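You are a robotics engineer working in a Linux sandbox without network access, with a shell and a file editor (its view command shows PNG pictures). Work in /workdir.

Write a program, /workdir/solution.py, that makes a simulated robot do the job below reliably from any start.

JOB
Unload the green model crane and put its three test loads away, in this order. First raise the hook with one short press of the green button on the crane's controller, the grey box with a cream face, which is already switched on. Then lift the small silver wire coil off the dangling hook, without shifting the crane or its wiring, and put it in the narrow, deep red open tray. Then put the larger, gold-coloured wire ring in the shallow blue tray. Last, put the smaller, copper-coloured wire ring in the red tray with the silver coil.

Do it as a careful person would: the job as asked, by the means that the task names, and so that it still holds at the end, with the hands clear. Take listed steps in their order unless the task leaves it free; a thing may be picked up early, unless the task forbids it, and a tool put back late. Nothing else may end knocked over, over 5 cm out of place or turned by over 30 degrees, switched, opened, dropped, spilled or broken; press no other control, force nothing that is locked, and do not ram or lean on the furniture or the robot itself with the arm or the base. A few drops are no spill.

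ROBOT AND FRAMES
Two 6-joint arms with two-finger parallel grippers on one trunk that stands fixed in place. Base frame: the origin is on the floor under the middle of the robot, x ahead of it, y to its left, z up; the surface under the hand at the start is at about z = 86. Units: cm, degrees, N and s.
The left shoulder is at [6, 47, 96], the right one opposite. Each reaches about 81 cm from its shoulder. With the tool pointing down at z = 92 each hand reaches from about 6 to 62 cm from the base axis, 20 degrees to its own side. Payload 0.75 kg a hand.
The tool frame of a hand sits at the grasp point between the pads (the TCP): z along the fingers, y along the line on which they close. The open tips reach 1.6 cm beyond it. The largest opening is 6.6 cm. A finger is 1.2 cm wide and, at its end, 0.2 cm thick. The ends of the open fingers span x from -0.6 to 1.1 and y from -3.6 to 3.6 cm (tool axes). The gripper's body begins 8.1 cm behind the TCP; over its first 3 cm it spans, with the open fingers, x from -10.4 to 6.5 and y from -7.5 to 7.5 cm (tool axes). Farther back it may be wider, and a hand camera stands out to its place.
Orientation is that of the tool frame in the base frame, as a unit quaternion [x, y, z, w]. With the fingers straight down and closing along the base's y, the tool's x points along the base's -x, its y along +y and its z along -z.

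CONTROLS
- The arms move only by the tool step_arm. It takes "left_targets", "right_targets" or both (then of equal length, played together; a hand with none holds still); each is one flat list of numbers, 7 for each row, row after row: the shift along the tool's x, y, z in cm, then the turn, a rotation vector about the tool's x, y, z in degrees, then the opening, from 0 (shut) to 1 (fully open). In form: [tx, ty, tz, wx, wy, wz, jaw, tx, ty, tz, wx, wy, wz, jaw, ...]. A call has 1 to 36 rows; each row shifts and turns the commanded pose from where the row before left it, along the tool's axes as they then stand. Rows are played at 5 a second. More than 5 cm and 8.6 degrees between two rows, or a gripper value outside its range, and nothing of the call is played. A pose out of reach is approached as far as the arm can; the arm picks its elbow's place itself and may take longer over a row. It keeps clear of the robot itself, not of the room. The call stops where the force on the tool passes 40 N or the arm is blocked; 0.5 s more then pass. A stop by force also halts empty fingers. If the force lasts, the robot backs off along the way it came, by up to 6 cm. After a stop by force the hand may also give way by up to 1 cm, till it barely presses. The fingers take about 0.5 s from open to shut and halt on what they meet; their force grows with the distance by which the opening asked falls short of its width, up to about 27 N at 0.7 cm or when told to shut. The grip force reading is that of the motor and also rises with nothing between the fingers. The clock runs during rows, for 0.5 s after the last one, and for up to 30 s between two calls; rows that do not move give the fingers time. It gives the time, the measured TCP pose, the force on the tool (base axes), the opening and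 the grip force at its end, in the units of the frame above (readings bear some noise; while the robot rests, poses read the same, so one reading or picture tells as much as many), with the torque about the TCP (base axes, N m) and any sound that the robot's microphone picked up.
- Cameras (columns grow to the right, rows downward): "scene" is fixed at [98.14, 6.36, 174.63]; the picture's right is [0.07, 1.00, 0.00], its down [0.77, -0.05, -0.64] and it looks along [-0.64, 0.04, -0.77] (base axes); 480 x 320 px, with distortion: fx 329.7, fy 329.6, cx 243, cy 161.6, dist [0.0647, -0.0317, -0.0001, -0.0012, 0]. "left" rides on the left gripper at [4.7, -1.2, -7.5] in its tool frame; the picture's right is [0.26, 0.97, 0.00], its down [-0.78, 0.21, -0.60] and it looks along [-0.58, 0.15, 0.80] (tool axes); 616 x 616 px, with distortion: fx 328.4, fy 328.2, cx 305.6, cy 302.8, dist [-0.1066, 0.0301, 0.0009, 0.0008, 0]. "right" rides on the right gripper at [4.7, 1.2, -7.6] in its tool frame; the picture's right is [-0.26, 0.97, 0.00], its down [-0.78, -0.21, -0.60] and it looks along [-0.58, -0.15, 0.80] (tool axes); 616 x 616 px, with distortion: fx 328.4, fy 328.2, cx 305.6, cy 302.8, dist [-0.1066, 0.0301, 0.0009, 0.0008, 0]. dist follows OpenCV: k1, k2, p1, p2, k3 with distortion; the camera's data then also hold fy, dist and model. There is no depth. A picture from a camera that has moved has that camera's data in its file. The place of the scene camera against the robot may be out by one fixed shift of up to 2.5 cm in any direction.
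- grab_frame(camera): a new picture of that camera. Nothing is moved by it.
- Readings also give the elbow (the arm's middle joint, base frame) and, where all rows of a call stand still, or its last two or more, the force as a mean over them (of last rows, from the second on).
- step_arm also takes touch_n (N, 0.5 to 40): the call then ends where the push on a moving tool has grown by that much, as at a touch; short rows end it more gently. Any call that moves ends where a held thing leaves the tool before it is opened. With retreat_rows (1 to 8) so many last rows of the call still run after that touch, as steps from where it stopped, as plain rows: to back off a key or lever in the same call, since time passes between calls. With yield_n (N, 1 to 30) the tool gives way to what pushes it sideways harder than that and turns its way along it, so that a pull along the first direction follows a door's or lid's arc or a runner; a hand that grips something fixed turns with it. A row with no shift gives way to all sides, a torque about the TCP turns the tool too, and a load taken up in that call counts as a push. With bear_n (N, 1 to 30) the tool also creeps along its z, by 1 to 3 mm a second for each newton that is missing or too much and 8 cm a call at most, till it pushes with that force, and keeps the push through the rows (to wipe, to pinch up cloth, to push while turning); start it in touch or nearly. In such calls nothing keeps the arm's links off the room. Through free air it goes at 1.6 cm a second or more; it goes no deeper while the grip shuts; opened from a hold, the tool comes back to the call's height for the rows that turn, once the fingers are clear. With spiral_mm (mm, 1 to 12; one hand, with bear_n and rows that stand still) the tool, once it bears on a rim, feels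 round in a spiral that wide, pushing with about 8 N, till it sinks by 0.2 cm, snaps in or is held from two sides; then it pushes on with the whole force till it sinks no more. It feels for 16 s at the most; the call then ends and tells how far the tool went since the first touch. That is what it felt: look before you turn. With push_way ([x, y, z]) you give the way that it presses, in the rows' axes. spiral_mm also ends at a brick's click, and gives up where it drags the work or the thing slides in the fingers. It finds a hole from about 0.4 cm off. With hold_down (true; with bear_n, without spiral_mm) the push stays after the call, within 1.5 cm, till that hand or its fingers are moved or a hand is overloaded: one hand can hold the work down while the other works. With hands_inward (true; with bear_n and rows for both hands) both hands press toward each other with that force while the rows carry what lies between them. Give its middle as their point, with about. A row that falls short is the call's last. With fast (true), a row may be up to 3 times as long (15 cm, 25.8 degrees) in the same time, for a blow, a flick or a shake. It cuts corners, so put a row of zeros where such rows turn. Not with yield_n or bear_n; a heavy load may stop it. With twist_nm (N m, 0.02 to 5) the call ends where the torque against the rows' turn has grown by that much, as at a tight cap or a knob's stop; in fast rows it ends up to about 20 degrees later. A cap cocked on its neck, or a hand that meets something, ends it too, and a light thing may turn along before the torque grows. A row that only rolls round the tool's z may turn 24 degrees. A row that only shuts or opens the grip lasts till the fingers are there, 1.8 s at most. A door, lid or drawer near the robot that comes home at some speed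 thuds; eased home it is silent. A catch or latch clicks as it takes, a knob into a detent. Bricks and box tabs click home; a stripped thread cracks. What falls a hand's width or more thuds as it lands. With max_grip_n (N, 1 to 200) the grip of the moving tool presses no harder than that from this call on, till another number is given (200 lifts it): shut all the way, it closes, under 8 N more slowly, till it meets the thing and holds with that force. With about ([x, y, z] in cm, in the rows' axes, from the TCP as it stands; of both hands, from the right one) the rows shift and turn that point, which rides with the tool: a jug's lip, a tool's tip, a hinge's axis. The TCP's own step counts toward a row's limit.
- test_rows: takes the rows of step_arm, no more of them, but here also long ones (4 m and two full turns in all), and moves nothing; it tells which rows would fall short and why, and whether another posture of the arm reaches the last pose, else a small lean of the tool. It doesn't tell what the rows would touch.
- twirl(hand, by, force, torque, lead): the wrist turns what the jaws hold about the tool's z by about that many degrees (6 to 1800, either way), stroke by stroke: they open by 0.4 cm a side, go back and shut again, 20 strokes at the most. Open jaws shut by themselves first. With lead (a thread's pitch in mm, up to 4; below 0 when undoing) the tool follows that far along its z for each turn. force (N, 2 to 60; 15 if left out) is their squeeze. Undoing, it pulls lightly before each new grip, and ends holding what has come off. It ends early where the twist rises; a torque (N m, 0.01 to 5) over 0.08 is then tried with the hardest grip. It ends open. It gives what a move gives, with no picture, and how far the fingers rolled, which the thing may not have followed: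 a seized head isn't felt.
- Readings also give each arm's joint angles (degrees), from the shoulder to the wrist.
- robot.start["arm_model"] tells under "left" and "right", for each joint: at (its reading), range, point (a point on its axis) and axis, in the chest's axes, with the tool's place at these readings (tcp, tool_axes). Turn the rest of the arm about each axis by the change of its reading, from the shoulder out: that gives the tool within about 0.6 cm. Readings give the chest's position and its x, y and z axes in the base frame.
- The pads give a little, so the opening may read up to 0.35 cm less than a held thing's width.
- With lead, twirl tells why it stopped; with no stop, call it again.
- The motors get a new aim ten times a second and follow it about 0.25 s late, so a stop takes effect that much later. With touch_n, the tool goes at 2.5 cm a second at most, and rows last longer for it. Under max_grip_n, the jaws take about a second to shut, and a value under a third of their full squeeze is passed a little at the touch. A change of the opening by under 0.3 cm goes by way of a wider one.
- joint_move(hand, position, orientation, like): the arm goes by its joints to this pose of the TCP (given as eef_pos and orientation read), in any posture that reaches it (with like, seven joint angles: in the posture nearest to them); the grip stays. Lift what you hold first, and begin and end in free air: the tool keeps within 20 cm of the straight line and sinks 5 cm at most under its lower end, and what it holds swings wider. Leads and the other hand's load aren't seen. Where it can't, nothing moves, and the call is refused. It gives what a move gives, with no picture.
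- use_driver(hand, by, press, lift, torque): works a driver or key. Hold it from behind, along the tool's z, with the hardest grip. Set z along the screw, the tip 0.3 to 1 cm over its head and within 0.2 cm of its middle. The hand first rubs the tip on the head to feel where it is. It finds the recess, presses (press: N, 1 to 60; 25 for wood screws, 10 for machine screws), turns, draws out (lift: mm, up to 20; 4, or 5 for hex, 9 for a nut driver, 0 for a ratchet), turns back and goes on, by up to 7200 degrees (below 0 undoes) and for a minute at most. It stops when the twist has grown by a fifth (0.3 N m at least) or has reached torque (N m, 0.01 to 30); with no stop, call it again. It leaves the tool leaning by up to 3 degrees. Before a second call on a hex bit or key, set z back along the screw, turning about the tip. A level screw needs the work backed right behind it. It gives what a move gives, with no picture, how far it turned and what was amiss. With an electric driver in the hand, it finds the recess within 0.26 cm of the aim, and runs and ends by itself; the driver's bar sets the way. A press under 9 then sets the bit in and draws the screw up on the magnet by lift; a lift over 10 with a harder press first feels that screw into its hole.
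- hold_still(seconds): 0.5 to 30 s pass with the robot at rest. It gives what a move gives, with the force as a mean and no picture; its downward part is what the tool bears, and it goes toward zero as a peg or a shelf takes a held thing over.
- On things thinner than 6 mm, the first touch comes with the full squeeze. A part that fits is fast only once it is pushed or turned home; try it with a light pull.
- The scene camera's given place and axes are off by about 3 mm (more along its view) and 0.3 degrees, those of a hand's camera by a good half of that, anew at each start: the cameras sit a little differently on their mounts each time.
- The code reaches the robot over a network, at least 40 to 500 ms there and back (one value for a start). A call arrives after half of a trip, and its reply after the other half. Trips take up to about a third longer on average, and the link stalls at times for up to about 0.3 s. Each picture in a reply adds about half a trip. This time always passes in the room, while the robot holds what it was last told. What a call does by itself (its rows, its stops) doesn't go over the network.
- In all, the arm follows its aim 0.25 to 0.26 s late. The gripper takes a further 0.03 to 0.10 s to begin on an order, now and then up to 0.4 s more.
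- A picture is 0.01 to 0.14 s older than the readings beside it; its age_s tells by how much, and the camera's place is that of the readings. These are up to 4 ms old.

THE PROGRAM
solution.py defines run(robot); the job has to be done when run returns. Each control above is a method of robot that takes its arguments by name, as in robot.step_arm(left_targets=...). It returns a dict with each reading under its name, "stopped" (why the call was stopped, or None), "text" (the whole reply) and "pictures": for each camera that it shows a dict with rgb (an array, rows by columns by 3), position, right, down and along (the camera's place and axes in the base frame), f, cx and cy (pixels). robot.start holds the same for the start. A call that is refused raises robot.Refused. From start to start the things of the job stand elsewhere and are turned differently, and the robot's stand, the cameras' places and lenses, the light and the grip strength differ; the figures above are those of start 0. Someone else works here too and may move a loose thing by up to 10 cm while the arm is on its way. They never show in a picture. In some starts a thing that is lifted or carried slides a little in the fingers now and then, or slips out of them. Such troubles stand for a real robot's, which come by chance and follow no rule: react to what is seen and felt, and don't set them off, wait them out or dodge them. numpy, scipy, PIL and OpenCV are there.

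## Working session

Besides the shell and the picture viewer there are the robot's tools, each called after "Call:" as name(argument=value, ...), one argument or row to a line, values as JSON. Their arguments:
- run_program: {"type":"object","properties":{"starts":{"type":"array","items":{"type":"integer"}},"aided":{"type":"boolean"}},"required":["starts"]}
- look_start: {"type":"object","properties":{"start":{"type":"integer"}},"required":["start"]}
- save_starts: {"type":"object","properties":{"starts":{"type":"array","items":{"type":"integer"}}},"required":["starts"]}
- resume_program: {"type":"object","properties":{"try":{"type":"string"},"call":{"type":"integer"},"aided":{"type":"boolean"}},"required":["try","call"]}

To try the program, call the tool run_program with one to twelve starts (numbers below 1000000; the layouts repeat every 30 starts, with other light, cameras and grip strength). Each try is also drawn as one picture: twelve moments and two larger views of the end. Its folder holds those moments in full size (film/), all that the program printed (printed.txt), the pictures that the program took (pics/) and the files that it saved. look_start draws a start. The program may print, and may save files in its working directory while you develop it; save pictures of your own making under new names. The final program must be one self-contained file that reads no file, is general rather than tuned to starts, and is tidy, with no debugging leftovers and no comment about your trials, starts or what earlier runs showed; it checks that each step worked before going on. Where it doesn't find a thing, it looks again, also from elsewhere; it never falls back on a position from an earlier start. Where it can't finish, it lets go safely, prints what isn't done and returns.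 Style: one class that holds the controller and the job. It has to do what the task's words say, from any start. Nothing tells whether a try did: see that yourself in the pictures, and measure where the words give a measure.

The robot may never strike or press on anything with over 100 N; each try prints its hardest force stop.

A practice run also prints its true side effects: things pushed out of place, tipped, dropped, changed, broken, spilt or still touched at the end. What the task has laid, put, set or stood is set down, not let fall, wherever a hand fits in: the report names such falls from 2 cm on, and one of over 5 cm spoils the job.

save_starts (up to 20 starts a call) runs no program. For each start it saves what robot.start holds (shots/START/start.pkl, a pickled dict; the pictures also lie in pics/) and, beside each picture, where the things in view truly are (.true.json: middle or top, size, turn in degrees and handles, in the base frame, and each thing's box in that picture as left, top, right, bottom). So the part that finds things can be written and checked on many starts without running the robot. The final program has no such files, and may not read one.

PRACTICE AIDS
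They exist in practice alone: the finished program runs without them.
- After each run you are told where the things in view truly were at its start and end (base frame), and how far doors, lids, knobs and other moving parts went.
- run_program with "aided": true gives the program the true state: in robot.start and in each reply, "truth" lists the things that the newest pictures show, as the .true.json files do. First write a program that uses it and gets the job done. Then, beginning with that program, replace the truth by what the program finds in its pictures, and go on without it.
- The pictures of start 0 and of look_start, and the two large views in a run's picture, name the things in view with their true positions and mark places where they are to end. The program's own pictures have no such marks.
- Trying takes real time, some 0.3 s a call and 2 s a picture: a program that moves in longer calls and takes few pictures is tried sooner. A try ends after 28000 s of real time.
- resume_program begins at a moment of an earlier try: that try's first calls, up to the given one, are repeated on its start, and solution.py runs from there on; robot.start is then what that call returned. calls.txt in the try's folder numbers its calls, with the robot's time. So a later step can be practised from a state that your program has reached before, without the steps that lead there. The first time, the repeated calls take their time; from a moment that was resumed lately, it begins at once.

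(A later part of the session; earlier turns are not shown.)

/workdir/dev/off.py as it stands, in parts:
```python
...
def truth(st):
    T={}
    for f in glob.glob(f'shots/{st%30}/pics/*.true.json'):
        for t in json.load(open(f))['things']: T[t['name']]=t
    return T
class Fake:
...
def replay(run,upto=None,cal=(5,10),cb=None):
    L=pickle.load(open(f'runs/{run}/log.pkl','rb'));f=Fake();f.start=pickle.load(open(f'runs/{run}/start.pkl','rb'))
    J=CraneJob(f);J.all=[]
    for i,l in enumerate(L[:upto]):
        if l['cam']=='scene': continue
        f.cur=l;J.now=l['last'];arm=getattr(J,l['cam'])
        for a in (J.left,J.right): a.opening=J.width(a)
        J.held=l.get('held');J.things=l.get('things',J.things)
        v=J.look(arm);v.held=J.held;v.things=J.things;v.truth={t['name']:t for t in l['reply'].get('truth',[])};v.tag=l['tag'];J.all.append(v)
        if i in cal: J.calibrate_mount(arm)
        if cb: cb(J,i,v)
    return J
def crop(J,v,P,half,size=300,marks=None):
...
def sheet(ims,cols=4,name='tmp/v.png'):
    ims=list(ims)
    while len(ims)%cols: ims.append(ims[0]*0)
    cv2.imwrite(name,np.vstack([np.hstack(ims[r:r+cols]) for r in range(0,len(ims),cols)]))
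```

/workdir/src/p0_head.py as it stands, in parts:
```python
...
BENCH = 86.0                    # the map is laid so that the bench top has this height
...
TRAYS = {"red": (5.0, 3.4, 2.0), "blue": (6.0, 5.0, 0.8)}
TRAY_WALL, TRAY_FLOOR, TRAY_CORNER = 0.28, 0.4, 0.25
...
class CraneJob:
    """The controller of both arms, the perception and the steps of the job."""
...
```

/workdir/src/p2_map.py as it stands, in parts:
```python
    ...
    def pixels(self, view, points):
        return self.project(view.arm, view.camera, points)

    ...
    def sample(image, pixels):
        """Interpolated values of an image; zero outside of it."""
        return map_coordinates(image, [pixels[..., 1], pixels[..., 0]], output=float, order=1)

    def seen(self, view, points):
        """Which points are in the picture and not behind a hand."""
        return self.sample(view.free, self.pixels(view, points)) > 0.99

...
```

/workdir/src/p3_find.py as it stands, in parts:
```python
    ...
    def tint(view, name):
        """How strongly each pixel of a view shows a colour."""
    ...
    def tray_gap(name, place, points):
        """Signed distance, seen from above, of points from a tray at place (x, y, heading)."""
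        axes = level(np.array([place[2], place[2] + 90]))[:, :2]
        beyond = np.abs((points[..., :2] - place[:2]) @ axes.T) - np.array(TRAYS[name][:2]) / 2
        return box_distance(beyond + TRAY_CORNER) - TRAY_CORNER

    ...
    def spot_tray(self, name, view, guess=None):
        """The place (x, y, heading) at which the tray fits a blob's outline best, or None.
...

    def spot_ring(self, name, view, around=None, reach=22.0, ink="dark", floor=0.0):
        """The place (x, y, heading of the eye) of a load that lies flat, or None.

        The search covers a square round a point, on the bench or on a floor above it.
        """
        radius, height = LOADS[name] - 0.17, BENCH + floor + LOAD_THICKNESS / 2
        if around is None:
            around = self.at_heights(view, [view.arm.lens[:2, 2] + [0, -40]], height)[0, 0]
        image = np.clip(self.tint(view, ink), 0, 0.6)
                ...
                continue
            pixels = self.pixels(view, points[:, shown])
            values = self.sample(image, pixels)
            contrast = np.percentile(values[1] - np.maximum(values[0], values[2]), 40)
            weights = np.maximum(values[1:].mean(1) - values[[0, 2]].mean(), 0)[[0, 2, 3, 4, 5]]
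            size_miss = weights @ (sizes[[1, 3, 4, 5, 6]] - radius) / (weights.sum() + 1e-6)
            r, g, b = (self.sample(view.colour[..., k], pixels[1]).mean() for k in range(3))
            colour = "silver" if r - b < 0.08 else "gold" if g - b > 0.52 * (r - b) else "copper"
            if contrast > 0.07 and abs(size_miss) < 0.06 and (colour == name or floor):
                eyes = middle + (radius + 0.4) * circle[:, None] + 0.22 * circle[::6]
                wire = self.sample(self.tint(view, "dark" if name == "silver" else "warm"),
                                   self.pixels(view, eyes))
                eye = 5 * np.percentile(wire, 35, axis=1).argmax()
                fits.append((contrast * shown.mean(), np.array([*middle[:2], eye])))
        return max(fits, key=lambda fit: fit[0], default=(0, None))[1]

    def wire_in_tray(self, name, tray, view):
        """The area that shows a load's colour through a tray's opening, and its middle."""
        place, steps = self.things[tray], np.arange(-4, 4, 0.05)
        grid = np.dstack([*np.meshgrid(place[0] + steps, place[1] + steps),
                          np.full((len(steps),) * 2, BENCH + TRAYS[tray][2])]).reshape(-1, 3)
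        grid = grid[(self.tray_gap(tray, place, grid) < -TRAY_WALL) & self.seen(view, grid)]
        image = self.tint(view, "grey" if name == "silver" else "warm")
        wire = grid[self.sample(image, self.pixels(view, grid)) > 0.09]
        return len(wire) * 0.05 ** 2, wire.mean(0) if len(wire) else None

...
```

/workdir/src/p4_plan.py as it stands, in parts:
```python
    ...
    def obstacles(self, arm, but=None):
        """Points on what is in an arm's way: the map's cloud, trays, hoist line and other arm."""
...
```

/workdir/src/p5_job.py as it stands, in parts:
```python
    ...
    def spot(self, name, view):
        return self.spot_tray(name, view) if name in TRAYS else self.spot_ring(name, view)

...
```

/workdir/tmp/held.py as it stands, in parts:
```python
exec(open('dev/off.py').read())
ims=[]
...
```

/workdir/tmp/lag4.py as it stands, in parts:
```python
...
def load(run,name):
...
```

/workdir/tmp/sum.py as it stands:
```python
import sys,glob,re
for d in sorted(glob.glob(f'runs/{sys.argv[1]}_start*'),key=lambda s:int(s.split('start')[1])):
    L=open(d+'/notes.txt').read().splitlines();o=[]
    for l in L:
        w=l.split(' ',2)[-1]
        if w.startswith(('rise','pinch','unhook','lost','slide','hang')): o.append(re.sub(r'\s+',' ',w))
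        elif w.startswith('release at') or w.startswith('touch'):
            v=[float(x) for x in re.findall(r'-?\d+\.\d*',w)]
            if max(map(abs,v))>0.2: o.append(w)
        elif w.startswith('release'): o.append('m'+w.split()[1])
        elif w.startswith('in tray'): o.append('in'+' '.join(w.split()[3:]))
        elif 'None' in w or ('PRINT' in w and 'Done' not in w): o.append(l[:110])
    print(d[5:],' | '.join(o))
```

Call:
run_program(
  starts=[94,95,96,97,98,99],
  aided=true,
)

```text
start 94: the program ran to its end; ended at 153 s after 76 calls; force stops 0; side effects: none; picture: runs/017_start94/film.png
truly, at the start (base frame, cm): hook up button middle [54.2, 15.0, 90.3], slid to -0.0 (shut 0.0, open 0.3); solder coil middle [62.3, -5.5, 91.7], turned -118.0 degrees; small red tray middle [52.3, -7.3, 87.0], turned -82.0 degrees; brass wire coil middle [42.7, -22.0, 86.2], turned -90.0 degrees; blue load tray middle [31.3, -6.7, 86.4], turned 0.0 degrees; copper wire coil middle [47.7, -12.0, 86.2], turned -90.0 degrees; blue shop towel middle [37.3, 61.3, 86.1]; crane controller plug middle [55.3, 69.0, 90.3], turned -90.0 degrees; crane controller cord middle [51.7, 50.1, 87.0]; hoist line middle [62.3, -5.5, 96.3], slid to 0.0 (shut -4.4, open 6.9); crane hook middle [62.3, -5.5, 93.7], turned to -0.0 degrees (shut -100.0, open 100.0); connector box middle [60.2, -5.9, 88.0], turned -85.0 degrees; soldering iron rest middle [67.1, 54.0, 88.3], turned -90.0 degrees; steel rule middle [62.3, -16.7, 86.0], turned -77.0 degrees; crane boom middle [67.0, -10.4, 95.2], turned to -0.0 degrees (shut 0.0, open 360.0); control cable middle [56.7, 2.3, 86.3]
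truly, at the end (base frame, cm): hook up button middle [54.2, 15.0, 90.3], slid to -0.0 (shut 0.0, open 0.3); solder coil middle [57.7, -8.7, 86.2], turned -116.0 degrees; small red tray middle [52.3, -7.3, 87.0], turned -82.0 degrees; brass wire coil middle [42.7, -22.0, 86.2], turned -90.0 degrees; blue load tray middle [31.3, -6.7, 86.4], turned 0.0 degrees; copper wire coil middle [47.7, -12.0, 86.2], turned -90.0 degrees; crane controller cord middle [51.7, 50.1, 87.0]; blue shop towel middle [37.3, 61.3, 86.1]; swing left button middle [54.2, 22.4, 90.3], slid to -0.0 (shut 0.0, open 0.3); swing right button middle [54.2, 19.4, 90.3], slid to -0.0 (shut 0.0, open 0.3); crane power switch middle [57.9, 22.1, 90.3], turned to 12.0 degrees (shut -12.0, open 12.0); practice circuit board middle [61.8, 37.0, 86.5], turned -90.0 degrees; crane controller middle [55.8, 17.2, 88.0], turned -90.0 degrees; steel rule middle [62.3, -16.7, 86.0], turned -77.0 degrees; hoist line middle [62.4, -5.4, 97.7], slid to -1.36 (shut -4.4, open 6.9); hook down button middle [54.2, 12.0, 90.3], slid to -0.0 (shut 0.0, open 0.3)
truly, parts that move: hook up button slides from 0 (shut) to 3 (open) mm: -0 at the start, -0 to -0 on the way, -0 at the end; hoist line slides from -44 (shut) to 69 (open) mm: 0 at the start, -13.6 to 0 on the way, -13.6 at the end; crane hook turns from -100 (shut) to 100 (open) degrees: -0 at the start, -0.8 to 2.8 on the way, 2.8 at the end; crane boom turns from 0 (shut) to 360 (open) degrees: -0 at the start, -0 to -0 on the way, 0 at the end; swing left button slides from 0 (shut) to 3 (open) mm: -0 at the start, -0 to -0 on the way, -0 at the end; swing right button slides from 0 (shut) to 3 (open) mm: -0 at the start, -0 to -0 on the way, -0 at the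 end; crane power switch turns from -12 (shut) to 12 (open) degrees: 12 at the start, 12 to 12 on the way, 12 at the end; hook down button slides from 0 (shut) to 3 (open) mm: -0 at the start, -0 to -0 on the way, -0 at the end
PLAN ('silver', 'unhook', 1, 0.9) /workdir/runs/017_start94
Looking again: emulated: the held thing left the tool
Stopping: the fingers cannot get at the silver load. Not done: put the silver load in the red tray; put the gold load in the blue tray; put the copper load in the red tray

start 95: the program ran to its end; ended at 195 s after 93 calls; force stops 0; side effects: none; picture: runs/017_start95/film.png
truly, at the start (base frame, cm): hook up button middle [54.2, 15.0, 90.3], slid to -0.0 (shut 0.0, open 0.3); solder coil middle [62.3, -5.5, 91.7], turned -118.0 degrees; small red tray middle [40.5, -3.0, 87.0], turned 152.0 degrees; brass wire coil middle [42.7, -22.0, 86.2], turned -90.0 degrees; blue load tray middle [31.5, -5.8, 86.4], turned 18.0 degrees; copper wire coil middle [47.7, -12.0, 86.2], turned -90.0 degrees; blue shop towel middle [37.3, 61.3, 86.1]; crane controller plug middle [55.3, 69.0, 90.3], turned -90.0 degrees; crane controller cord middle [51.7, 50.1, 87.0]; hoist line middle [62.3, -5.5, 96.3], slid to 0.0 (shut -4.4, open 6.9); crane hook middle [62.3, -5.5, 93.7], turned to -0.0 degrees (shut -100.0, open 100.0); connector box middle [60.2, -5.9, 88.0], turned -85.0 degrees; steel rule middle [62.3, -16.7, 86.0], turned -77.0 degrees; control cable middle [56.7, 2.3, 86.3]; crane boom middle [67.0, -10.4, 95.2], turned to -0.0 degrees (shut 0.0, open 360.0); driver board middle [62.2, -3.1, 87.0], turned -90.0 degrees
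truly, at the end (base frame, cm): hook up button middle [54.2, 15.0, 90.3], slid to -0.0 (shut 0.0, open 0.3); solder coil middle [58.9, -5.6, 90.2], turned -113.0 degrees; small red tray middle [40.5, -3.0, 87.0], turned 152.0 degrees; brass wire coil middle [42.7, -22.0, 86.2], turned -90.0 degrees; blue load tray middle [31.5, -5.8, 86.4], turned 18.0 degrees; copper wire coil middle [47.7, -12.0, 86.2], turned -90.0 degrees; crane controller cord middle [51.7, 50.1, 87.0]; blue shop towel middle [37.3, 61.3, 86.1]; swing left button middle [54.2, 22.4, 90.3], slid to -0.0 (shut 0.0, open 0.3); swing right button middle [54.2, 19.4, 90.3], slid to -0.0 (shut 0.0, open 0.3); crane power switch middle [57.9, 22.1, 90.3], turned to 12.0 degrees (shut -12.0, open 12.0); steel rule middle [62.3, -16.7, 86.0], turned -77.0 degrees; practice circuit board middle [61.8, 37.0, 86.5], turned -90.0 degrees; hoist line middle [62.4, -5.5, 97.6], slid to -1.31 (shut -4.4, open 6.9); crane controller middle [55.8, 17.2, 88.0], turned -90.0 degrees; crane hook middle [62.4, -5.5, 95.0], turned to 1.2 degrees (shut -100.0, open 100.0)
truly, parts that move: hook up button slides from 0 (shut) to 3 (open) mm: -0 at the start, -0 to -0 on the way, -0 at the end; hoist line slides from -44 (shut) to 69 (open) mm: 0 at the start, -18.2 to 0 on the way, -13.1 at the end; crane hook turns from -100 (shut) to 100 (open) degrees: -0 at the start, -3.4 to 1.2 on the way, 1.2 at the end; crane boom turns from 0 (shut) to 360 (open) degrees: -0 at the start, -0 to -0 on the way, -0 at the end; swing left button slides from 0 (shut) to 3 (open) mm: -0 at the start, -0 to -0 on the way, -0 at the end; swing right button slides from 0 (shut) to 3 (open) mm: -0 at the start, -0 to -0 on the way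, -0 at the end; crane power switch turns from -12 (shut) to 12 (open) degrees: 12 at the start, 12 to 12 on the way, 12 at the end; hook down button slides from 0 (shut) to 3 (open) mm: -0 at the start, -0 to -0 on the way, -0 at the end
PLAN ('silver', 'grip', 2, 0.9) /workdir/runs/017_start95
Looking again: emulated: the held thing left the tool
Stopping: the fingers cannot get at the silver load. Not done: put the silver load in the red tray; put the gold load in the blue tray; put the copper load in the red tray

start 96: the program ran to its end; ended at 339 s after 147 calls; force stops 0; side effects: none; picture: runs/017_start96/film.png
truly, at the start (base frame, cm): hook up button middle [54.2, 15.0, 90.3], slid to -0.0 (shut 0.0, open 0.3); solder coil middle [62.3, -5.5, 91.7], turned -118.0 degrees; small red tray middle [31.5, 6.9, 87.0], turned 140.0 degrees; brass wire coil middle [42.7, -22.0, 86.2], turned -90.0 degrees; blue load tray middle [37.8, -20.6, 86.4], turned 179.0 degrees; copper wire coil middle [47.7, -12.0, 86.2], turned -90.0 degrees; blue shop towel middle [37.3, 61.3, 86.1]; crane controller plug middle [55.3, 69.0, 90.3], turned -90.0 degrees; crane controller cord middle [51.7, 50.1, 87.0]; steel rule middle [62.3, -16.7, 86.0], turned -77.0 degrees; connector box middle [60.2, -5.9, 88.0], turned -85.0 degrees; crane boom middle [67.0, -10.4, 95.2], turned to -0.0 degrees (shut 0.0, open 360.0); model crane middle [66.4, -12.0, 89.8], turned -90.0 degrees; big flat screwdriver middle [68.0, -29.8, 87.5], turned 63.0 degrees; control cable middle [56.7, 2.3, 86.3]; driver board middle [62.2, -3.1, 87.0], turned -90.0 degrees
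truly, at the end (base frame, cm): hook up button middle [54.2, 15.0, 90.3], slid to -0.0 (shut 0.0, open 0.3); solder coil middle [31.1, 6.7, 86.6], turned -96.0 degrees; small red tray middle [31.5, 6.9, 87.0], turned 140.0 degrees; brass wire coil middle [37.9, -20.8, 86.6], turned 33.0 degrees; blue load tray middle [37.8, -20.6, 86.4], turned 179.0 degrees; crane controller cord middle [51.7, 50.1, 87.0]; blue shop towel middle [37.3, 61.3, 86.1]; swing left button middle [54.2, 22.4, 90.3], slid to -0.0 (shut 0.0, open 0.3); swing right button middle [54.2, 19.4, 90.3], slid to -0.0 (shut 0.0, open 0.3); crane power switch middle [57.9, 22.1, 90.3], turned to 12.0 degrees (shut -12.0, open 12.0); practice circuit board middle [61.8, 37.0, 86.5], turned -90.0 degrees; hoist line middle [62.3, -5.5, 99.6], slid to -0.42 (shut -1.5, open 2.4); steel rule middle [62.3, -16.7, 86.0], turned -77.0 degrees; hoist line middle [62.3, -5.5, 98.5], slid to -0.84 (shut -3.0, open 4.6); hoist line middle [62.3, -5.5, 97.6], slid to -1.26 (shut -4.4, open 6.9); crane controller middle [55.8, 17.2, 88.0], turned -90.0 degrees
truly, parts that move: hook up button slides from 0 (shut) to 3 (open) mm: -0 at the start, -0 to -0 on the way, -0 at the end; crane boom turns from 0 (shut) to 360 (open) degrees: -0 at the start, -0 to -0 on the way, 0 at the end; swing left button slides from 0 (shut) to 3 (open) mm: -0 at the start, -0 to -0 on the way, -0 at the end; swing right button slides from 0 (shut) to 3 (open) mm: -0 at the start, -0 to -0 on the way, -0 at the end; crane power switch turns from -12 (shut) to 12 (open) degrees: 12 at the start, 12 to 12 on the way, 12 at the end; hook down button slides from 0 (shut) to 3 (open) mm: -0 at the start, -0 to -0 on the way, -0 at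 the end; speed dial turns from -60 (shut) to 60 (open) degrees: -0 at the start, -0 to -0 on the way, -0 at the end; hoist line slides from -44 (shut) to 69 (open) mm: 0 at the start, -12.6 to 0 on the way, -12.6 at the end
PLAN ('silver', 'grip', 1, 0.2) /workdir/runs/017_start96
Looking again: emulated: the held thing left the tool

start 97: the program ran to its end; ended at 180 s after 77 calls; force stops 0; side effects: none; picture: runs/017_start97/film.png
truly, at the start (base frame, cm): hook up button middle [49.2, 15.0, 90.3], slid to -0.0 (shut 0.0, open 0.3); solder coil middle [57.3, -5.5, 91.7], turned -118.0 degrees; small red tray middle [46.3, -3.1, 87.0], turned 20.0 degrees; brass wire coil middle [37.7, -22.0, 86.2], turned -90.0 degrees; blue load tray middle [30.5, -16.8, 86.4], turned 177.0 degrees; copper wire coil middle [42.7, -12.0, 86.2], turned -90.0 degrees; crane controller plug middle [50.3, 69.0, 90.3], turned -90.0 degrees; blue shop towel middle [32.3, 61.3, 86.1]; crane controller cord middle [46.7, 50.1, 87.0]; connector box middle [55.2, -5.9, 88.0], turned -85.0 degrees; soldering iron rest middle [62.1, 54.0, 88.3], turned -90.0 degrees; crane boom middle [62.0, -10.4, 95.2], turned to -0.0 degrees (shut 0.0, open 360.0); steel rule middle [57.3, -16.7, 86.0], turned -77.0 degrees; soldering iron middle [62.6, 54.0, 89.7], turned 180.0 degrees; solder reel middle [68.0, 66.0, 87.4], turned -90.0 degrees; model crane middle [61.4, -12.0, 89.8], turned -90.0 degrees
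truly, at the end (base frame, cm): hook up button middle [49.2, 15.0, 90.3], slid to -0.0 (shut 0.0, open 0.3); solder coil middle [52.5, -8.5, 86.2], turned -114.0 degrees; small red tray middle [46.3, -3.1, 87.0], turned 20.0 degrees; brass wire coil middle [37.7, -22.0, 86.2], turned -90.0 degrees; blue load tray middle [30.5, -16.8, 86.4], turned 177.0 degrees; copper wire coil middle [42.7, -12.0, 86.2], turned -90.0 degrees; crane controller cord middle [46.7, 50.1, 87.0]; swing left button middle [49.2, 22.4, 90.3], slid to -0.0 (shut 0.0, open 0.3); swing right button middle [49.2, 19.4, 90.3], slid to -0.0 (shut 0.0, open 0.3); hoist line middle [57.3, -5.4, 99.6], slid to -0.43 (shut -1.5, open 2.4); crane power switch middle [52.9, 22.1, 90.3], turned to 12.0 degrees (shut -12.0, open 12.0); hoist line middle [57.3, -5.4, 98.5], slid to -0.86 (shut -3.0, open 4.6); steel rule middle [57.3, -16.7, 86.0], turned -77.0 degrees; hoist line middle [57.3, -5.4, 97.6], slid to -1.29 (shut -4.4, open 6.9); crane hook middle [57.3, -5.4, 95.0], turned to 3.9 degrees (shut -100.0, open 100.0); connector box middle [55.2, -5.9, 88.0], turned -85.0 degrees
truly, parts that move: hook up button slides from 0 (shut) to 3 (open) mm: -0 at the start, -0 to -0 on the way, -0 at the end; crane boom turns from 0 (shut) to 360 (open) degrees: -0 at the start, -0 to -0 on the way, 0 at the end; swing left button slides from 0 (shut) to 3 (open) mm: -0 at the start, -0 to -0 on the way, -0 at the end; swing right button slides from 0 (shut) to 3 (open) mm: -0 at the start, -0 to -0 on the way, -0 at the end; crane power switch turns from -12 (shut) to 12 (open) degrees: 12 at the start, 12 to 12 on the way, 12 at the end; hook down button slides from 0 (shut) to 3 (open) mm: -0 at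 the start, -0 to -0 on the way, -0 at the end; speed dial turns from -60 (shut) to 60 (open) degrees: -0 at the start, -0 to -0 on the way, -0 at the end; hoist line slides from -44 (shut) to 69 (open) mm: 0 at the start, -12.9 to 0 on the way, -12.9 at the end
PLAN ('silver', 'unhook', 1, 0.9) /workdir/runs/017_start97
Looking again: emulated: the held thing left the tool
Stopping: the fingers cannot get at the silver load. Not done: put the silver load in the red tray; put the gold load in the blue tray; put the copper load in the red tray

start 98: the program ran to its end; ended at 308 s after 151 calls; force stops 0; side effects: none; picture: runs/017_start98/film.png
truly, at the start (base frame, cm): hook up button middle [54.2, 10.0, 90.3], slid to -0.0 (shut 0.0, open 0.3); solder coil middle [62.3, -10.5, 91.7], turned -118.0 degrees; small red tray middle [43.8, -15.5, 87.0], turned 91.0 degrees; brass wire coil middle [42.7, -27.0, 86.2], turned -90.0 degrees; blue load tray middle [35.0, -28.2, 86.4], turned -18.0 degrees; copper wire coil middle [47.7, -17.0, 86.2], turned -90.0 degrees; blue shop towel middle [37.3, 56.3, 86.1]; crane controller plug middle [55.3, 64.0, 90.3], turned -90.0 degrees; crane controller cord middle [51.7, 45.1, 87.0]; soldering iron rest middle [67.1, 49.0, 88.3], turned -90.0 degrees; soldering iron middle [67.7, 49.0, 89.7], turned 180.0 degrees; solder reel middle [73.0, 61.0, 87.4], turned -90.0 degrees; practice circuit board middle [61.8, 32.0, 86.5], turned -90.0 degrees; crane hook middle [62.3, -10.5, 93.7], turned to -0.0 degrees (shut -100.0, open 100.0); connector box middle [60.2, -10.9, 88.0], turned -85.0 degrees
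truly, at the end (base frame, cm): hook up button middle [54.2, 10.0, 90.3], slid to -0.0 (shut 0.0, open 0.3); solder coil middle [44.1, -15.4, 86.6], turned -37.0 degrees; small red tray middle [43.8, -15.5, 87.0], turned 91.0 degrees; brass wire coil middle [34.7, -28.3, 86.6], turned -81.0 degrees; blue load tray middle [35.0, -28.2, 86.4], turned -18.0 degrees; blue shop towel middle [37.3, 56.3, 86.1]; crane controller cord middle [51.7, 45.1, 87.0]; hoist line middle [62.3, -10.5, 97.6], slid to -1.33 (shut -4.4, open 6.9); crane hook middle [62.3, -10.4, 95.0], turned to 1.4 degrees (shut -100.0, open 100.0); swing left button middle [54.2, 17.4, 90.3], slid to -0.0 (shut 0.0, open 0.3); connector box middle [60.2, -10.9, 88.0], turned -85.0 degrees; steel rule middle [62.3, -21.7, 86.0], turned -77.0 degrees; swing right button middle [54.2, 14.4, 90.3], slid to -0.0 (shut 0.0, open 0.3); control cable middle [56.7, -2.7, 86.3]; practice circuit board middle [61.8, 32.0, 86.5], turned -90.0 degrees; crane boom middle [67.0, -15.4, 95.2], turned to 0.0 degrees (shut 0.0, open 360.0)
truly, parts that move: hook up button slides from 0 (shut) to 3 (open) mm: -0 at the start, -0 to -0 on the way, -0 at the end; crane hook turns from -100 (shut) to 100 (open) degrees: -0 at the start, -0 to 1.4 on the way, 1.4 at the end; swing left button slides from 0 (shut) to 3 (open) mm: -0 at the start, -0 to -0 on the way, -0 at the end; swing right button slides from 0 (shut) to 3 (open) mm: -0 at the start, -0 to -0 on the way, -0 at the end; crane power switch turns from -12 (shut) to 12 (open) degrees: 12 at the start, 12 to 12 on the way, 12 at the end; hook down button slides from 0 (shut) to 3 (open) mm: -0 at the start, -0 to -0 on the way, -0 at the end; hoist line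 turns from -80 (shut) to 80 (open) degrees: -0 at the start, -0.1 to 0.3 on the way, -0.1 at the end; hoist line slides from -15 (shut) to 24 (open) mm: 0 at the start, -4.4 to 0 on the way, -4.4 at the end
PLAN ('silver', 'release', 1, 0.3) /workdir/runs/017_start98
Looking again: emulated: the held thing left the tool
Looking again: stopped in row 4 (right hand): the held thing left the tool; the commanded pose is now the measured one

start 99: the program ran to its end; ended at 156 s after 77 calls; force stops 0; side effects: none; picture: runs/017_start99/film.png
truly, at the start (base frame, cm): hook up button middle [54.2, 15.0, 90.3], slid to -0.0 (shut 0.0, open 0.3); solder coil middle [62.3, -5.5, 91.7], turned -118.0 degrees; small red tray middle [50.0, -5.6, 87.0], turned -136.0 degrees; brass wire coil middle [42.7, -22.0, 86.2], turned -90.0 degrees; blue load tray middle [31.2, -0.3, 86.4], turned -87.0 degrees; copper wire coil middle [47.7, -12.0, 86.2], turned -90.0 degrees; hook down button middle [54.2, 12.0, 90.3], slid to -0.0 (shut 0.0, open 0.3); hoist line middle [62.3, -5.5, 96.3], slid to 0.0 (shut -4.4, open 6.9); swing right button middle [54.2, 19.4, 90.3], slid to -0.0 (shut 0.0, open 0.3); crane hook middle [62.3, -5.5, 93.7], turned to -0.0 degrees (shut -100.0, open 100.0); swing left button middle [54.2, 22.4, 90.3], slid to -0.0 (shut 0.0, open 0.3); connector box middle [60.2, -5.9, 88.0], turned -85.0 degrees; speed dial middle [57.7, 12.5, 90.7], turned to -0.0 degrees (shut -60.0, open 60.0); crane controller middle [55.8, 17.2, 88.0], turned -90.0 degrees; steel rule middle [62.3, -16.7, 86.0], turned -77.0 degrees; control cable middle [56.7, 2.3, 86.3]
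truly, at the end (base frame, cm): hook up button middle [54.2, 15.0, 90.3], slid to -0.0 (shut 0.0, open 0.3); solder coil middle [57.8, -8.5, 86.2], turned -113.0 degrees; small red tray middle [50.0, -5.6, 87.0], turned -136.0 degrees; brass wire coil middle [42.7, -22.0, 86.2], turned -90.0 degrees; blue load tray middle [31.2, -0.3, 86.4], turned -87.0 degrees; copper wire coil middle [47.7, -12.0, 86.2], turned -90.0 degrees; crane controller cord middle [51.7, 50.1, 87.0]; blue shop towel middle [37.3, 61.3, 86.1]; swing left button middle [54.2, 22.4, 90.3], slid to -0.0 (shut 0.0, open 0.3); swing right button middle [54.2, 19.4, 90.3], slid to -0.0 (shut 0.0, open 0.3); crane power switch middle [57.9, 22.1, 90.3], turned to 12.0 degrees (shut -12.0, open 12.0); steel rule middle [62.3, -16.7, 86.0], turned -77.0 degrees; hoist line middle [62.3, -5.4, 97.6], slid to -1.32 (shut -4.4, open 6.9); crane controller middle [55.8, 17.2, 88.0], turned -90.0 degrees; crane hook middle [62.3, -5.4, 95.0], turned to 1.4 degrees (shut -100.0, open 100.0); connector box middle [60.2, -5.9, 88.0], turned -85.0 degrees
truly, parts that move: hook up button slides from 0 (shut) to 3 (open) mm: -0 at the start, -0 to -0 on the way, -0 at the end; hook down button slides from 0 (shut) to 3 (open) mm: -0 at the start, -0 to -0 on the way, -0 at the end; hoist line slides from -44 (shut) to 69 (open) mm: 0 at the start, -13.2 to 0 on the way, -13.2 at the end; swing right button slides from 0 (shut) to 3 (open) mm: -0 at the start, -0 to -0 on the way, -0 at the end; crane hook turns from -100 (shut) to 100 (open) degrees: -0 at the start, -0 to 1.4 on the way, 1.4 at the end; swing left button slides from 0 (shut) to 3 (open) mm: -0 at the start, -0 to -0 on the way, -0 at the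 end; speed dial turns from -60 (shut) to 60 (open) degrees: -0 at the start, -0 to -0 on the way, -0 at the end; crane power switch turns from -12 (shut) to 12 (open) degrees: 12 at the start, 12 to 12 on the way, 12 at the end
PLAN ('silver', 'unhook', 1, 0.9) /workdir/runs/017_start99
Looking again: emulated: the held thing left the tool
Stopping: the fingers cannot get at the silver load. Not done: put the silver load in the red tray; put the gold load in the blue tray; put the copper load in the red tray
```

```bash
cd /workdir; for s in 94 95 97 99; do grep -A5 "lost" runs/017_start$s/notes.txt | cut -c1-110 | grep -v "File\|fail"; done; python tmp/sum.py 017 | grep "96\|98"; cat > tmp/a9.py <<'EOF'
exec(open('dev/off.py').read())
ims=[]
for run in ('017_start94','017_start95'):
    J=replay(run);v=J.all[-1]
    im=np.clip(v.colour*220,0,255).astype(np.uint8)[:,:,::-1].copy()
    J.held=None
    for p in J.pixels(v,J.obstacles(J.right)): cv2.circle(im,(int(p[0]),int(p[1])),1,(0,255,0),-1)
    ims.append(im);pickle.dump((J.cloud,J.things),open(f'tmp/{run}.pkl','wb'))
    pl=J.spot('silver',v);print(pl)
    if pl is not None:
        P=J.obstacles(J.right);print(P[np.linalg.norm(P[:,:2]-pl[:2],axis=1)<3.5])
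sheet(ims,2)
EOF
python tmp/a9.py
```

```text
126 22 lost [59.07 -8.43 93.87] 0.0
130 23 located red [52.53 -6.5   8.97]
130 23 in tray silver 0.0 None
140 25 located silver [ 70.46 -16.35  75.  ]
126 21 lost [60.21 -6.1  93.72] 0.0
152 25 hook [62.35 -5.37 95.05] None
168 29 hook [62.38 -5.38 95.11] None
175 30 located red [ 40.47  -2.92 242.43]
175 30 in tray silver 0.0 None
185 32 located silver [ 69.48 -17.29 105.  ]
152 22 lost [53.56 -9.94 94.1 ] 0.0
159 23 located red [ 46.32  -3.67 109.79]
159 23 in tray silver 0.0 None
165 24 located silver [ 52.7  -9.2 160. ]
127 22 lost [58.76 -9.26 93.84] 0.04
132 23 located red [ 49.8   -5.56 134.05]
132 23 in tray silver 0.0 None
142 25 located silver [ 69.86 -17.25  75.  ]
017_start96 rise [ 0. -0.01 1.23] | pinch [0.05 0. 1.51] | 120 21 PRINT Looking again: emulated: the held thing left the tool | lost [61.86 -5.33 92.87] 0.29 | pinch [0.2 0. 1.59] | unhook left [-0. -0. -0.01] | m0.28 | in1.49 -1.39 | m0.8 | in2.28 -2.43 | m0.32 | in2.02 -1.49
017_start98 rise [ 0.01 -0.01 1.33] | pinch [0.11 0. 1.57] | unhook left [0.02 0.05 0.04] | m0.29 | 129 22 PRINT Looking again: emulated: the held thing left the tool | lost [ 53.39 -14.94 93.17] 0.07 | in0.51 -0.55 | 159 25 PRINT Looking again: stopped in row 4 (right hand): the held thing left the tool; the commanded pose is | lost [ 55.11 -15.16 87.54] 0.02 | in0.35 -0.5 | m0.34 | in1.73 -1.48 | m0.85 | in2.08 -2.39 | m0.27 | in1.88 -1.51
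None
None
```

View /workdir/tmp/v.png

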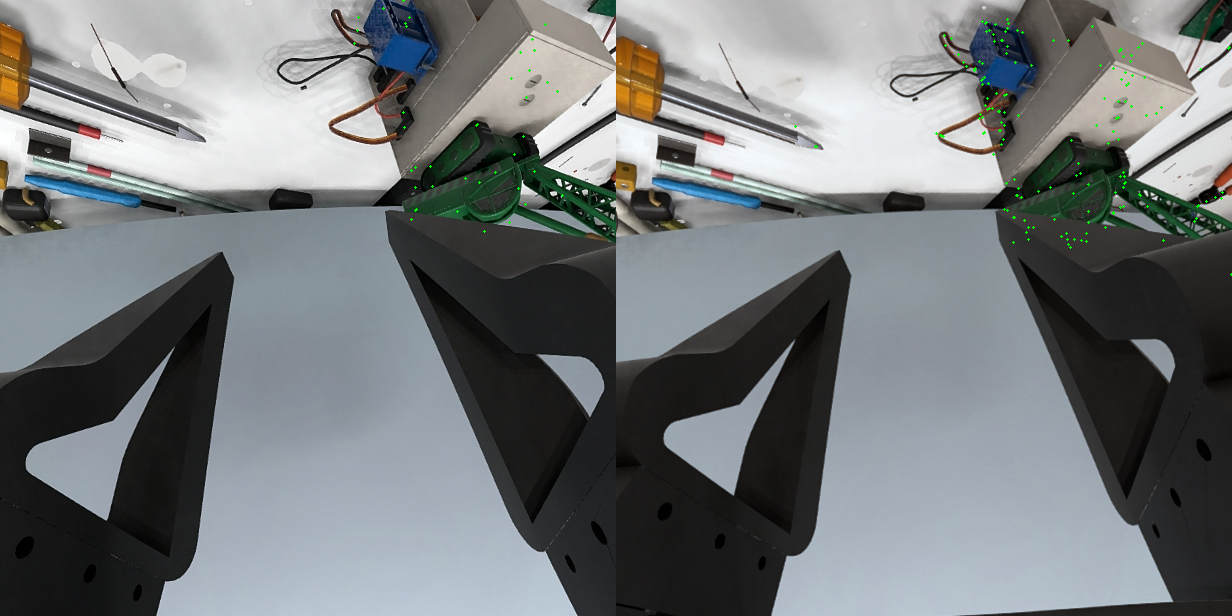

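```bash
cd /workdir; cat > tmp/a10.py <<'EOF'
exec(open('dev/off.py').read())
ims=[];keep=[]
for run,first in (('017_start94',23),('017_start95',30),('017_start97',23),('017_start99',23),('017_start98',23)):
    J=replay(run,first+5)
    for v in J.all[first:]:
        t=v.truth.get('solder coil')
        if t and v.held is None: ims.append(crop(J,v,np.array(t['centre']),4,260));keep.append((run,v))
    for v in J.all: v.arm.masks={}
    pickle.dump((J.all,J.cloud,J.things),open(f'tmp/{run}.pkl','wb'))
sheet(ims[:12],6)
EOF
python tmp/a10.py
```

```text
(no output)
```

View /workdir/tmp/v.png

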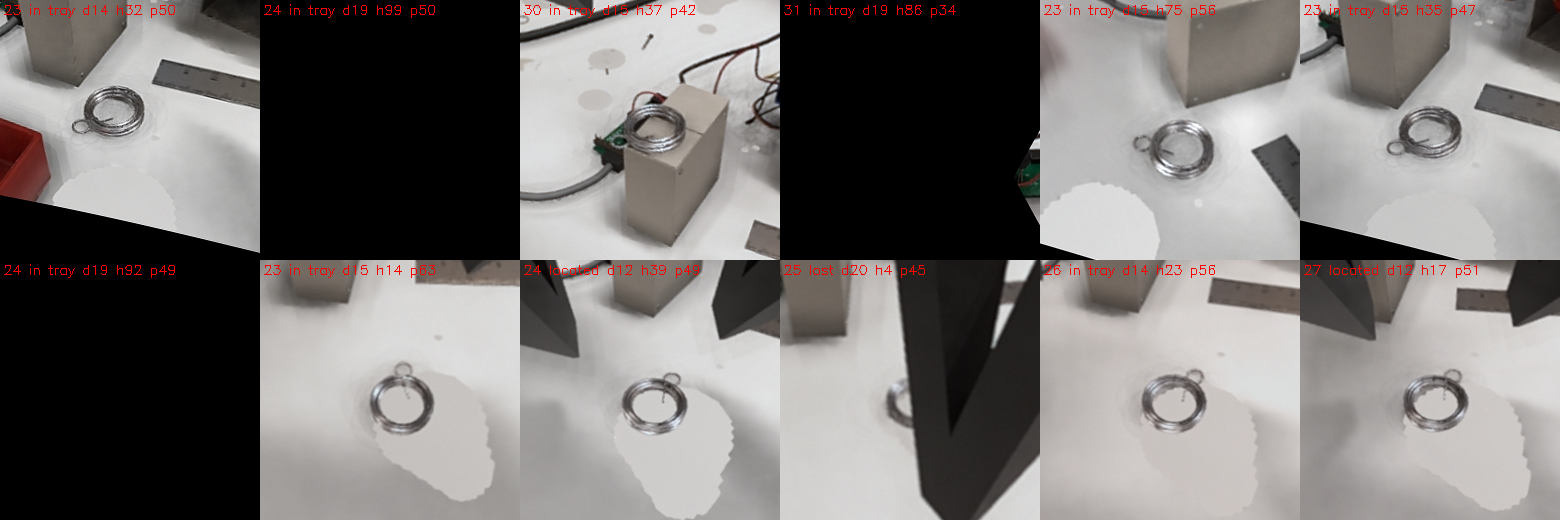

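```bash
cd /workdir; cat > tmp/a11.py <<'EOF'
exec(open('dev/off.py').read())
import inspect,textwrap
src=open('src/p3_find.py').read();i=src.index('    def spot_ring');j=src.index('    def wire_in_tray')
body=textwrap.dedent(src[i:j]).replace('        if contrast > 0.07','        d=values[1]-np.maximum(values[0],values[2]);ST.append((middle,contrast,np.percentile(d,10),size_miss,colour,np.linalg.norm(middle-view.camera[0]),shown.mean(),np.median(values[[0,2]]),np.median(values[1])))\n        if contrast > 0.07')
ST=[];exec(body);CraneJob.spot_ring=spot_ring
for run in ('017_start94','017_start95','017_start97','017_start99','017_start98'):
    views,cloud,things=pickle.load(open(f'tmp/{run}.pkl','rb'));f=Fake();f.start=pickle.load(open(f'runs/{run}/start.pkl','rb'));J=CraneJob(f)
    for v in views:
        for name,tn in (('silver','solder coil'),('gold','brass wire coil'),('copper','copper wire coil')):
            if name!='silver' and run!='017_start94': continue
            ST.clear();J.spot_ring(name,v);t=v.truth.get(tn)
            for m,c,c10,sm,col,dist,sh,bg,fg in ST:
                true=t is not None and t['centre'][2]<86.5 and np.linalg.norm(m[:2]-t['centre'][:2])<1.2
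                if true and c>0.03 or (c>0.06 and col==name and abs(sm)<0.08): print(run[9:],v.number,name,'TRUE ' if true else 'false',m[:2].round(0),'c%.2f c10 %.2f sm %.2f %s d%.0f sh%.1f bg%.2f fg%.2f'%(c,c10,sm,col,dist,sh,bg,fg))
EOF
python tmp/a11.py
```

```text
94 0 gold TRUE  [ 43. -21.] c0.43 c10 0.39 sm -0.01 gold d31 sh1.0 bg0.13 fg0.60
94 2 gold TRUE  [ 43. -21.] c0.47 c10 0.41 sm -0.01 gold d32 sh1.0 bg0.10 fg0.60
94 3 gold TRUE  [ 43. -21.] c0.45 c10 0.41 sm -0.01 gold d34 sh1.0 bg0.09 fg0.60
94 3 copper TRUE  [ 48. -11.] c0.44 c10 0.40 sm -0.01 copper d33 sh1.0 bg0.10 fg0.60
94 4 gold TRUE  [ 43. -21.] c0.43 c10 0.41 sm -0.01 gold d27 sh1.0 bg0.11 fg0.60
94 4 copper TRUE  [ 48. -11.] c0.33 c10 0.30 sm -0.01 copper d30 sh1.0 bg0.22 fg0.60
94 5 gold TRUE  [ 43. -21.] c0.42 c10 0.31 sm -0.01 gold d27 sh1.0 bg0.12 fg0.60
94 5 copper TRUE  [ 48. -11.] c0.38 c10 0.30 sm -0.00 copper d35 sh1.0 bg0.15 fg0.60
94 22 silver TRUE  [58. -8.] c0.28 c10 0.14 sm -0.01 silver d17 sh1.0 bg0.14 fg0.55
94 23 silver TRUE  [58. -8.] c0.31 c10 0.10 sm -0.01 silver d14 sh1.0 bg0.16 fg0.60
94 23 silver false [ 70. -16.] c0.30 c10 -0.10 sm 0.01 silver d23 sh1.0 bg0.00 fg0.56
94 24 copper false [ 72. -12.] c0.07 c10 -0.09 sm -0.02 copper d21 sh1.0 bg0.00 fg0.46
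95 30 silver false [ 69. -17.] c0.16 c10 -0.28 sm -0.00 silver d25 sh1.0 bg0.02 fg0.37
97 23 silver TRUE  [53. -9.] c0.20 c10 -0.09 sm -0.02 silver d15 sh1.0 bg0.22 fg0.54
99 23 silver TRUE  [58. -9.] c0.25 c10 0.11 sm -0.01 silver d15 sh1.0 bg0.20 fg0.57
99 23 silver false [ 70. -17.] c0.31 c10 -0.20 sm 0.01 silver d23 sh1.0 bg0.00 fg0.45
98 22 silver false [65. -8.] c0.08 c10 -0.11 sm -0.02 silver d29 sh1.0 bg0.26 fg0.52
98 23 silver TRUE  [ 55. -15.] c0.38 c10 0.06 sm -0.00 silver d15 sh1.0 bg0.13 fg0.58
98 24 silver TRUE  [ 55. -15.] c0.34 c10 0.14 sm -0.01 silver d12 sh1.0 bg0.07 fg0.57
98 26 silver TRUE  [ 55. -15.] c0.34 c10 0.11 sm -0.01 silver d14 sh1.0 bg0.12 fg0.54
98 27 silver TRUE  [ 55. -15.] c0.30 c10 0.13 sm -0.00 silver d12 sh1.0 bg0.11 fg0.54
```

```bash
cd /workdir; cat > tmp/a12.py <<'EOF'
exec(open('dev/off.py').read())
ims=[]
def show(J,v,name,tray):
    place=J.spot_tray(tray,v);J.things[tray]=place
    steps=np.arange(-4,4,0.05)
    grid=np.dstack([*np.meshgrid(place[0]+steps,place[1]+steps),np.full((len(steps),)*2,BENCH+TRAYS[tray][2])]).reshape(-1,3)
    grid=grid[(J.tray_gap(tray,place,grid)<-TRAY_WALL)&J.seen(v,grid)]
    val=J.sample(J.tint(v,'grey'),J.pixels(v,grid));w=grid[val>0.09]
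    P=np.r_[place[:2],87.5];ims.append(crop(J,v,P,3.2,300));ims.append(crop(J,v,P,3.2,300,marks=w[::2]))
run='017_start98'
views,cloud,things=pickle.load(open(f'tmp/{run}.pkl','rb'));f=Fake();f.start=pickle.load(open(f'runs/{run}/start.pkl','rb'));J=CraneJob(f)
for i in (22,25): show(J,views[i],'silver','red')
J=replay('016_start93',25);show(J,J.all[24],'silver','red')
J=replay('016_start109',25);show(J,J.all[24],'silver','red')
sheet(ims,4)
EOF
python tmp/a12.py; grep "grip\|touch" runs/017_start98/notes.txt | tr '\n' ' '
```

```text
106 21 grip silver 0.29 114 21 grip silver 0.29 154 25 touch [ 0.11 -0.13 -0.06] 158 25 grip silver 1.81 185 28 touch [ 0.08  0.   -0.04] 188 28 grip silver 1.88 190 28 grip silver 1.88 196 28 grip silver 1.88 200 29 grip silver 1.88 226 33 touch [-0.02 -0.02 -0.08] 231 33 grip gold 2.45 233 33 grip gold 2.45 236 33 grip gold 2.45 241 34 grip gold 2.45 268 38 touch [ 0.03  0.05 -0.1 ] 273 38 grip copper 2.07 275 38 grip copper 2.05 284 38 grip copper 2.05 291 39 grip copper 2.05 
```

View /workdir/tmp/v.png

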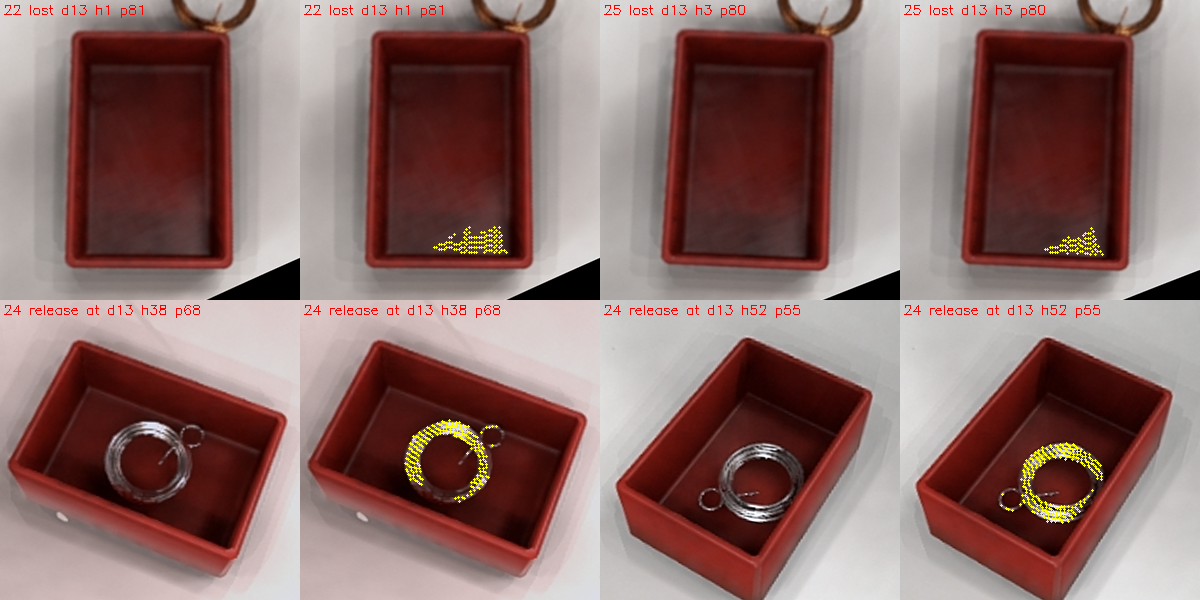

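```bash
cd /workdir; ls; wc -l src/*.py dev/*.py; cat dev/build.py dev/ed.py
```

```text
dev
pics
runs
shots
solution.py
src
start0
tmp
   114 src/p0_head.py
   211 src/p1_arm.py
   299 src/p2_map.py
   214 src/p3_find.py
   180 src/p4_plan.py
   407 src/p5_job.py
     7 dev/build.py
    15 dev/cam.py
     5 dev/ed.py
    16 dev/ex1.py
    16 dev/ex2.py
    16 dev/ex3.py
    27 dev/ex4.py
    23 dev/ex5.py
    43 dev/ex6.py
    68 dev/ex7.py
    13 dev/ex8.py
    13 dev/ex9.py
    56 dev/exlib.py
    31 dev/kin.py
    39 dev/off.py
    17 dev/rec.py
    67 dev/sfm.py
    26 dev/slip.py
  1923 total
"""python dev/build.py [tail] -> solution.py (parts + optional dev tail)"""
import sys,glob
parts=sorted(glob.glob('src/p*.py'))
s=''.join(open(p).read() for p in parts)
for t in sys.argv[1:]: s+='\n\n'+open(f'dev/{t}.py').read()
open('solution.py','w').write(s)
print(len(s.splitlines()),'lines')
def sub(path, old, new, n=1):
    s=open(path).read(); assert s.count(old)>=1,(path,old); s=s.replace(old,new) if n==0 else s.replace(old,new,n); open(path,'w').write(s)
def between(path, a, b, new):
    s=open(path).read(); i=s.index(a); j=len(s) if b is None else s.index(b,i+1); open(path,'w').write(s[:i]+new+s[j:])
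P0,P1,P2,P3,P4,P5=['src/'+n for n in ('p0_head.py','p1_arm.py','p2_map.py','p3_find.py','p4_plan.py','p5_job.py')]
```

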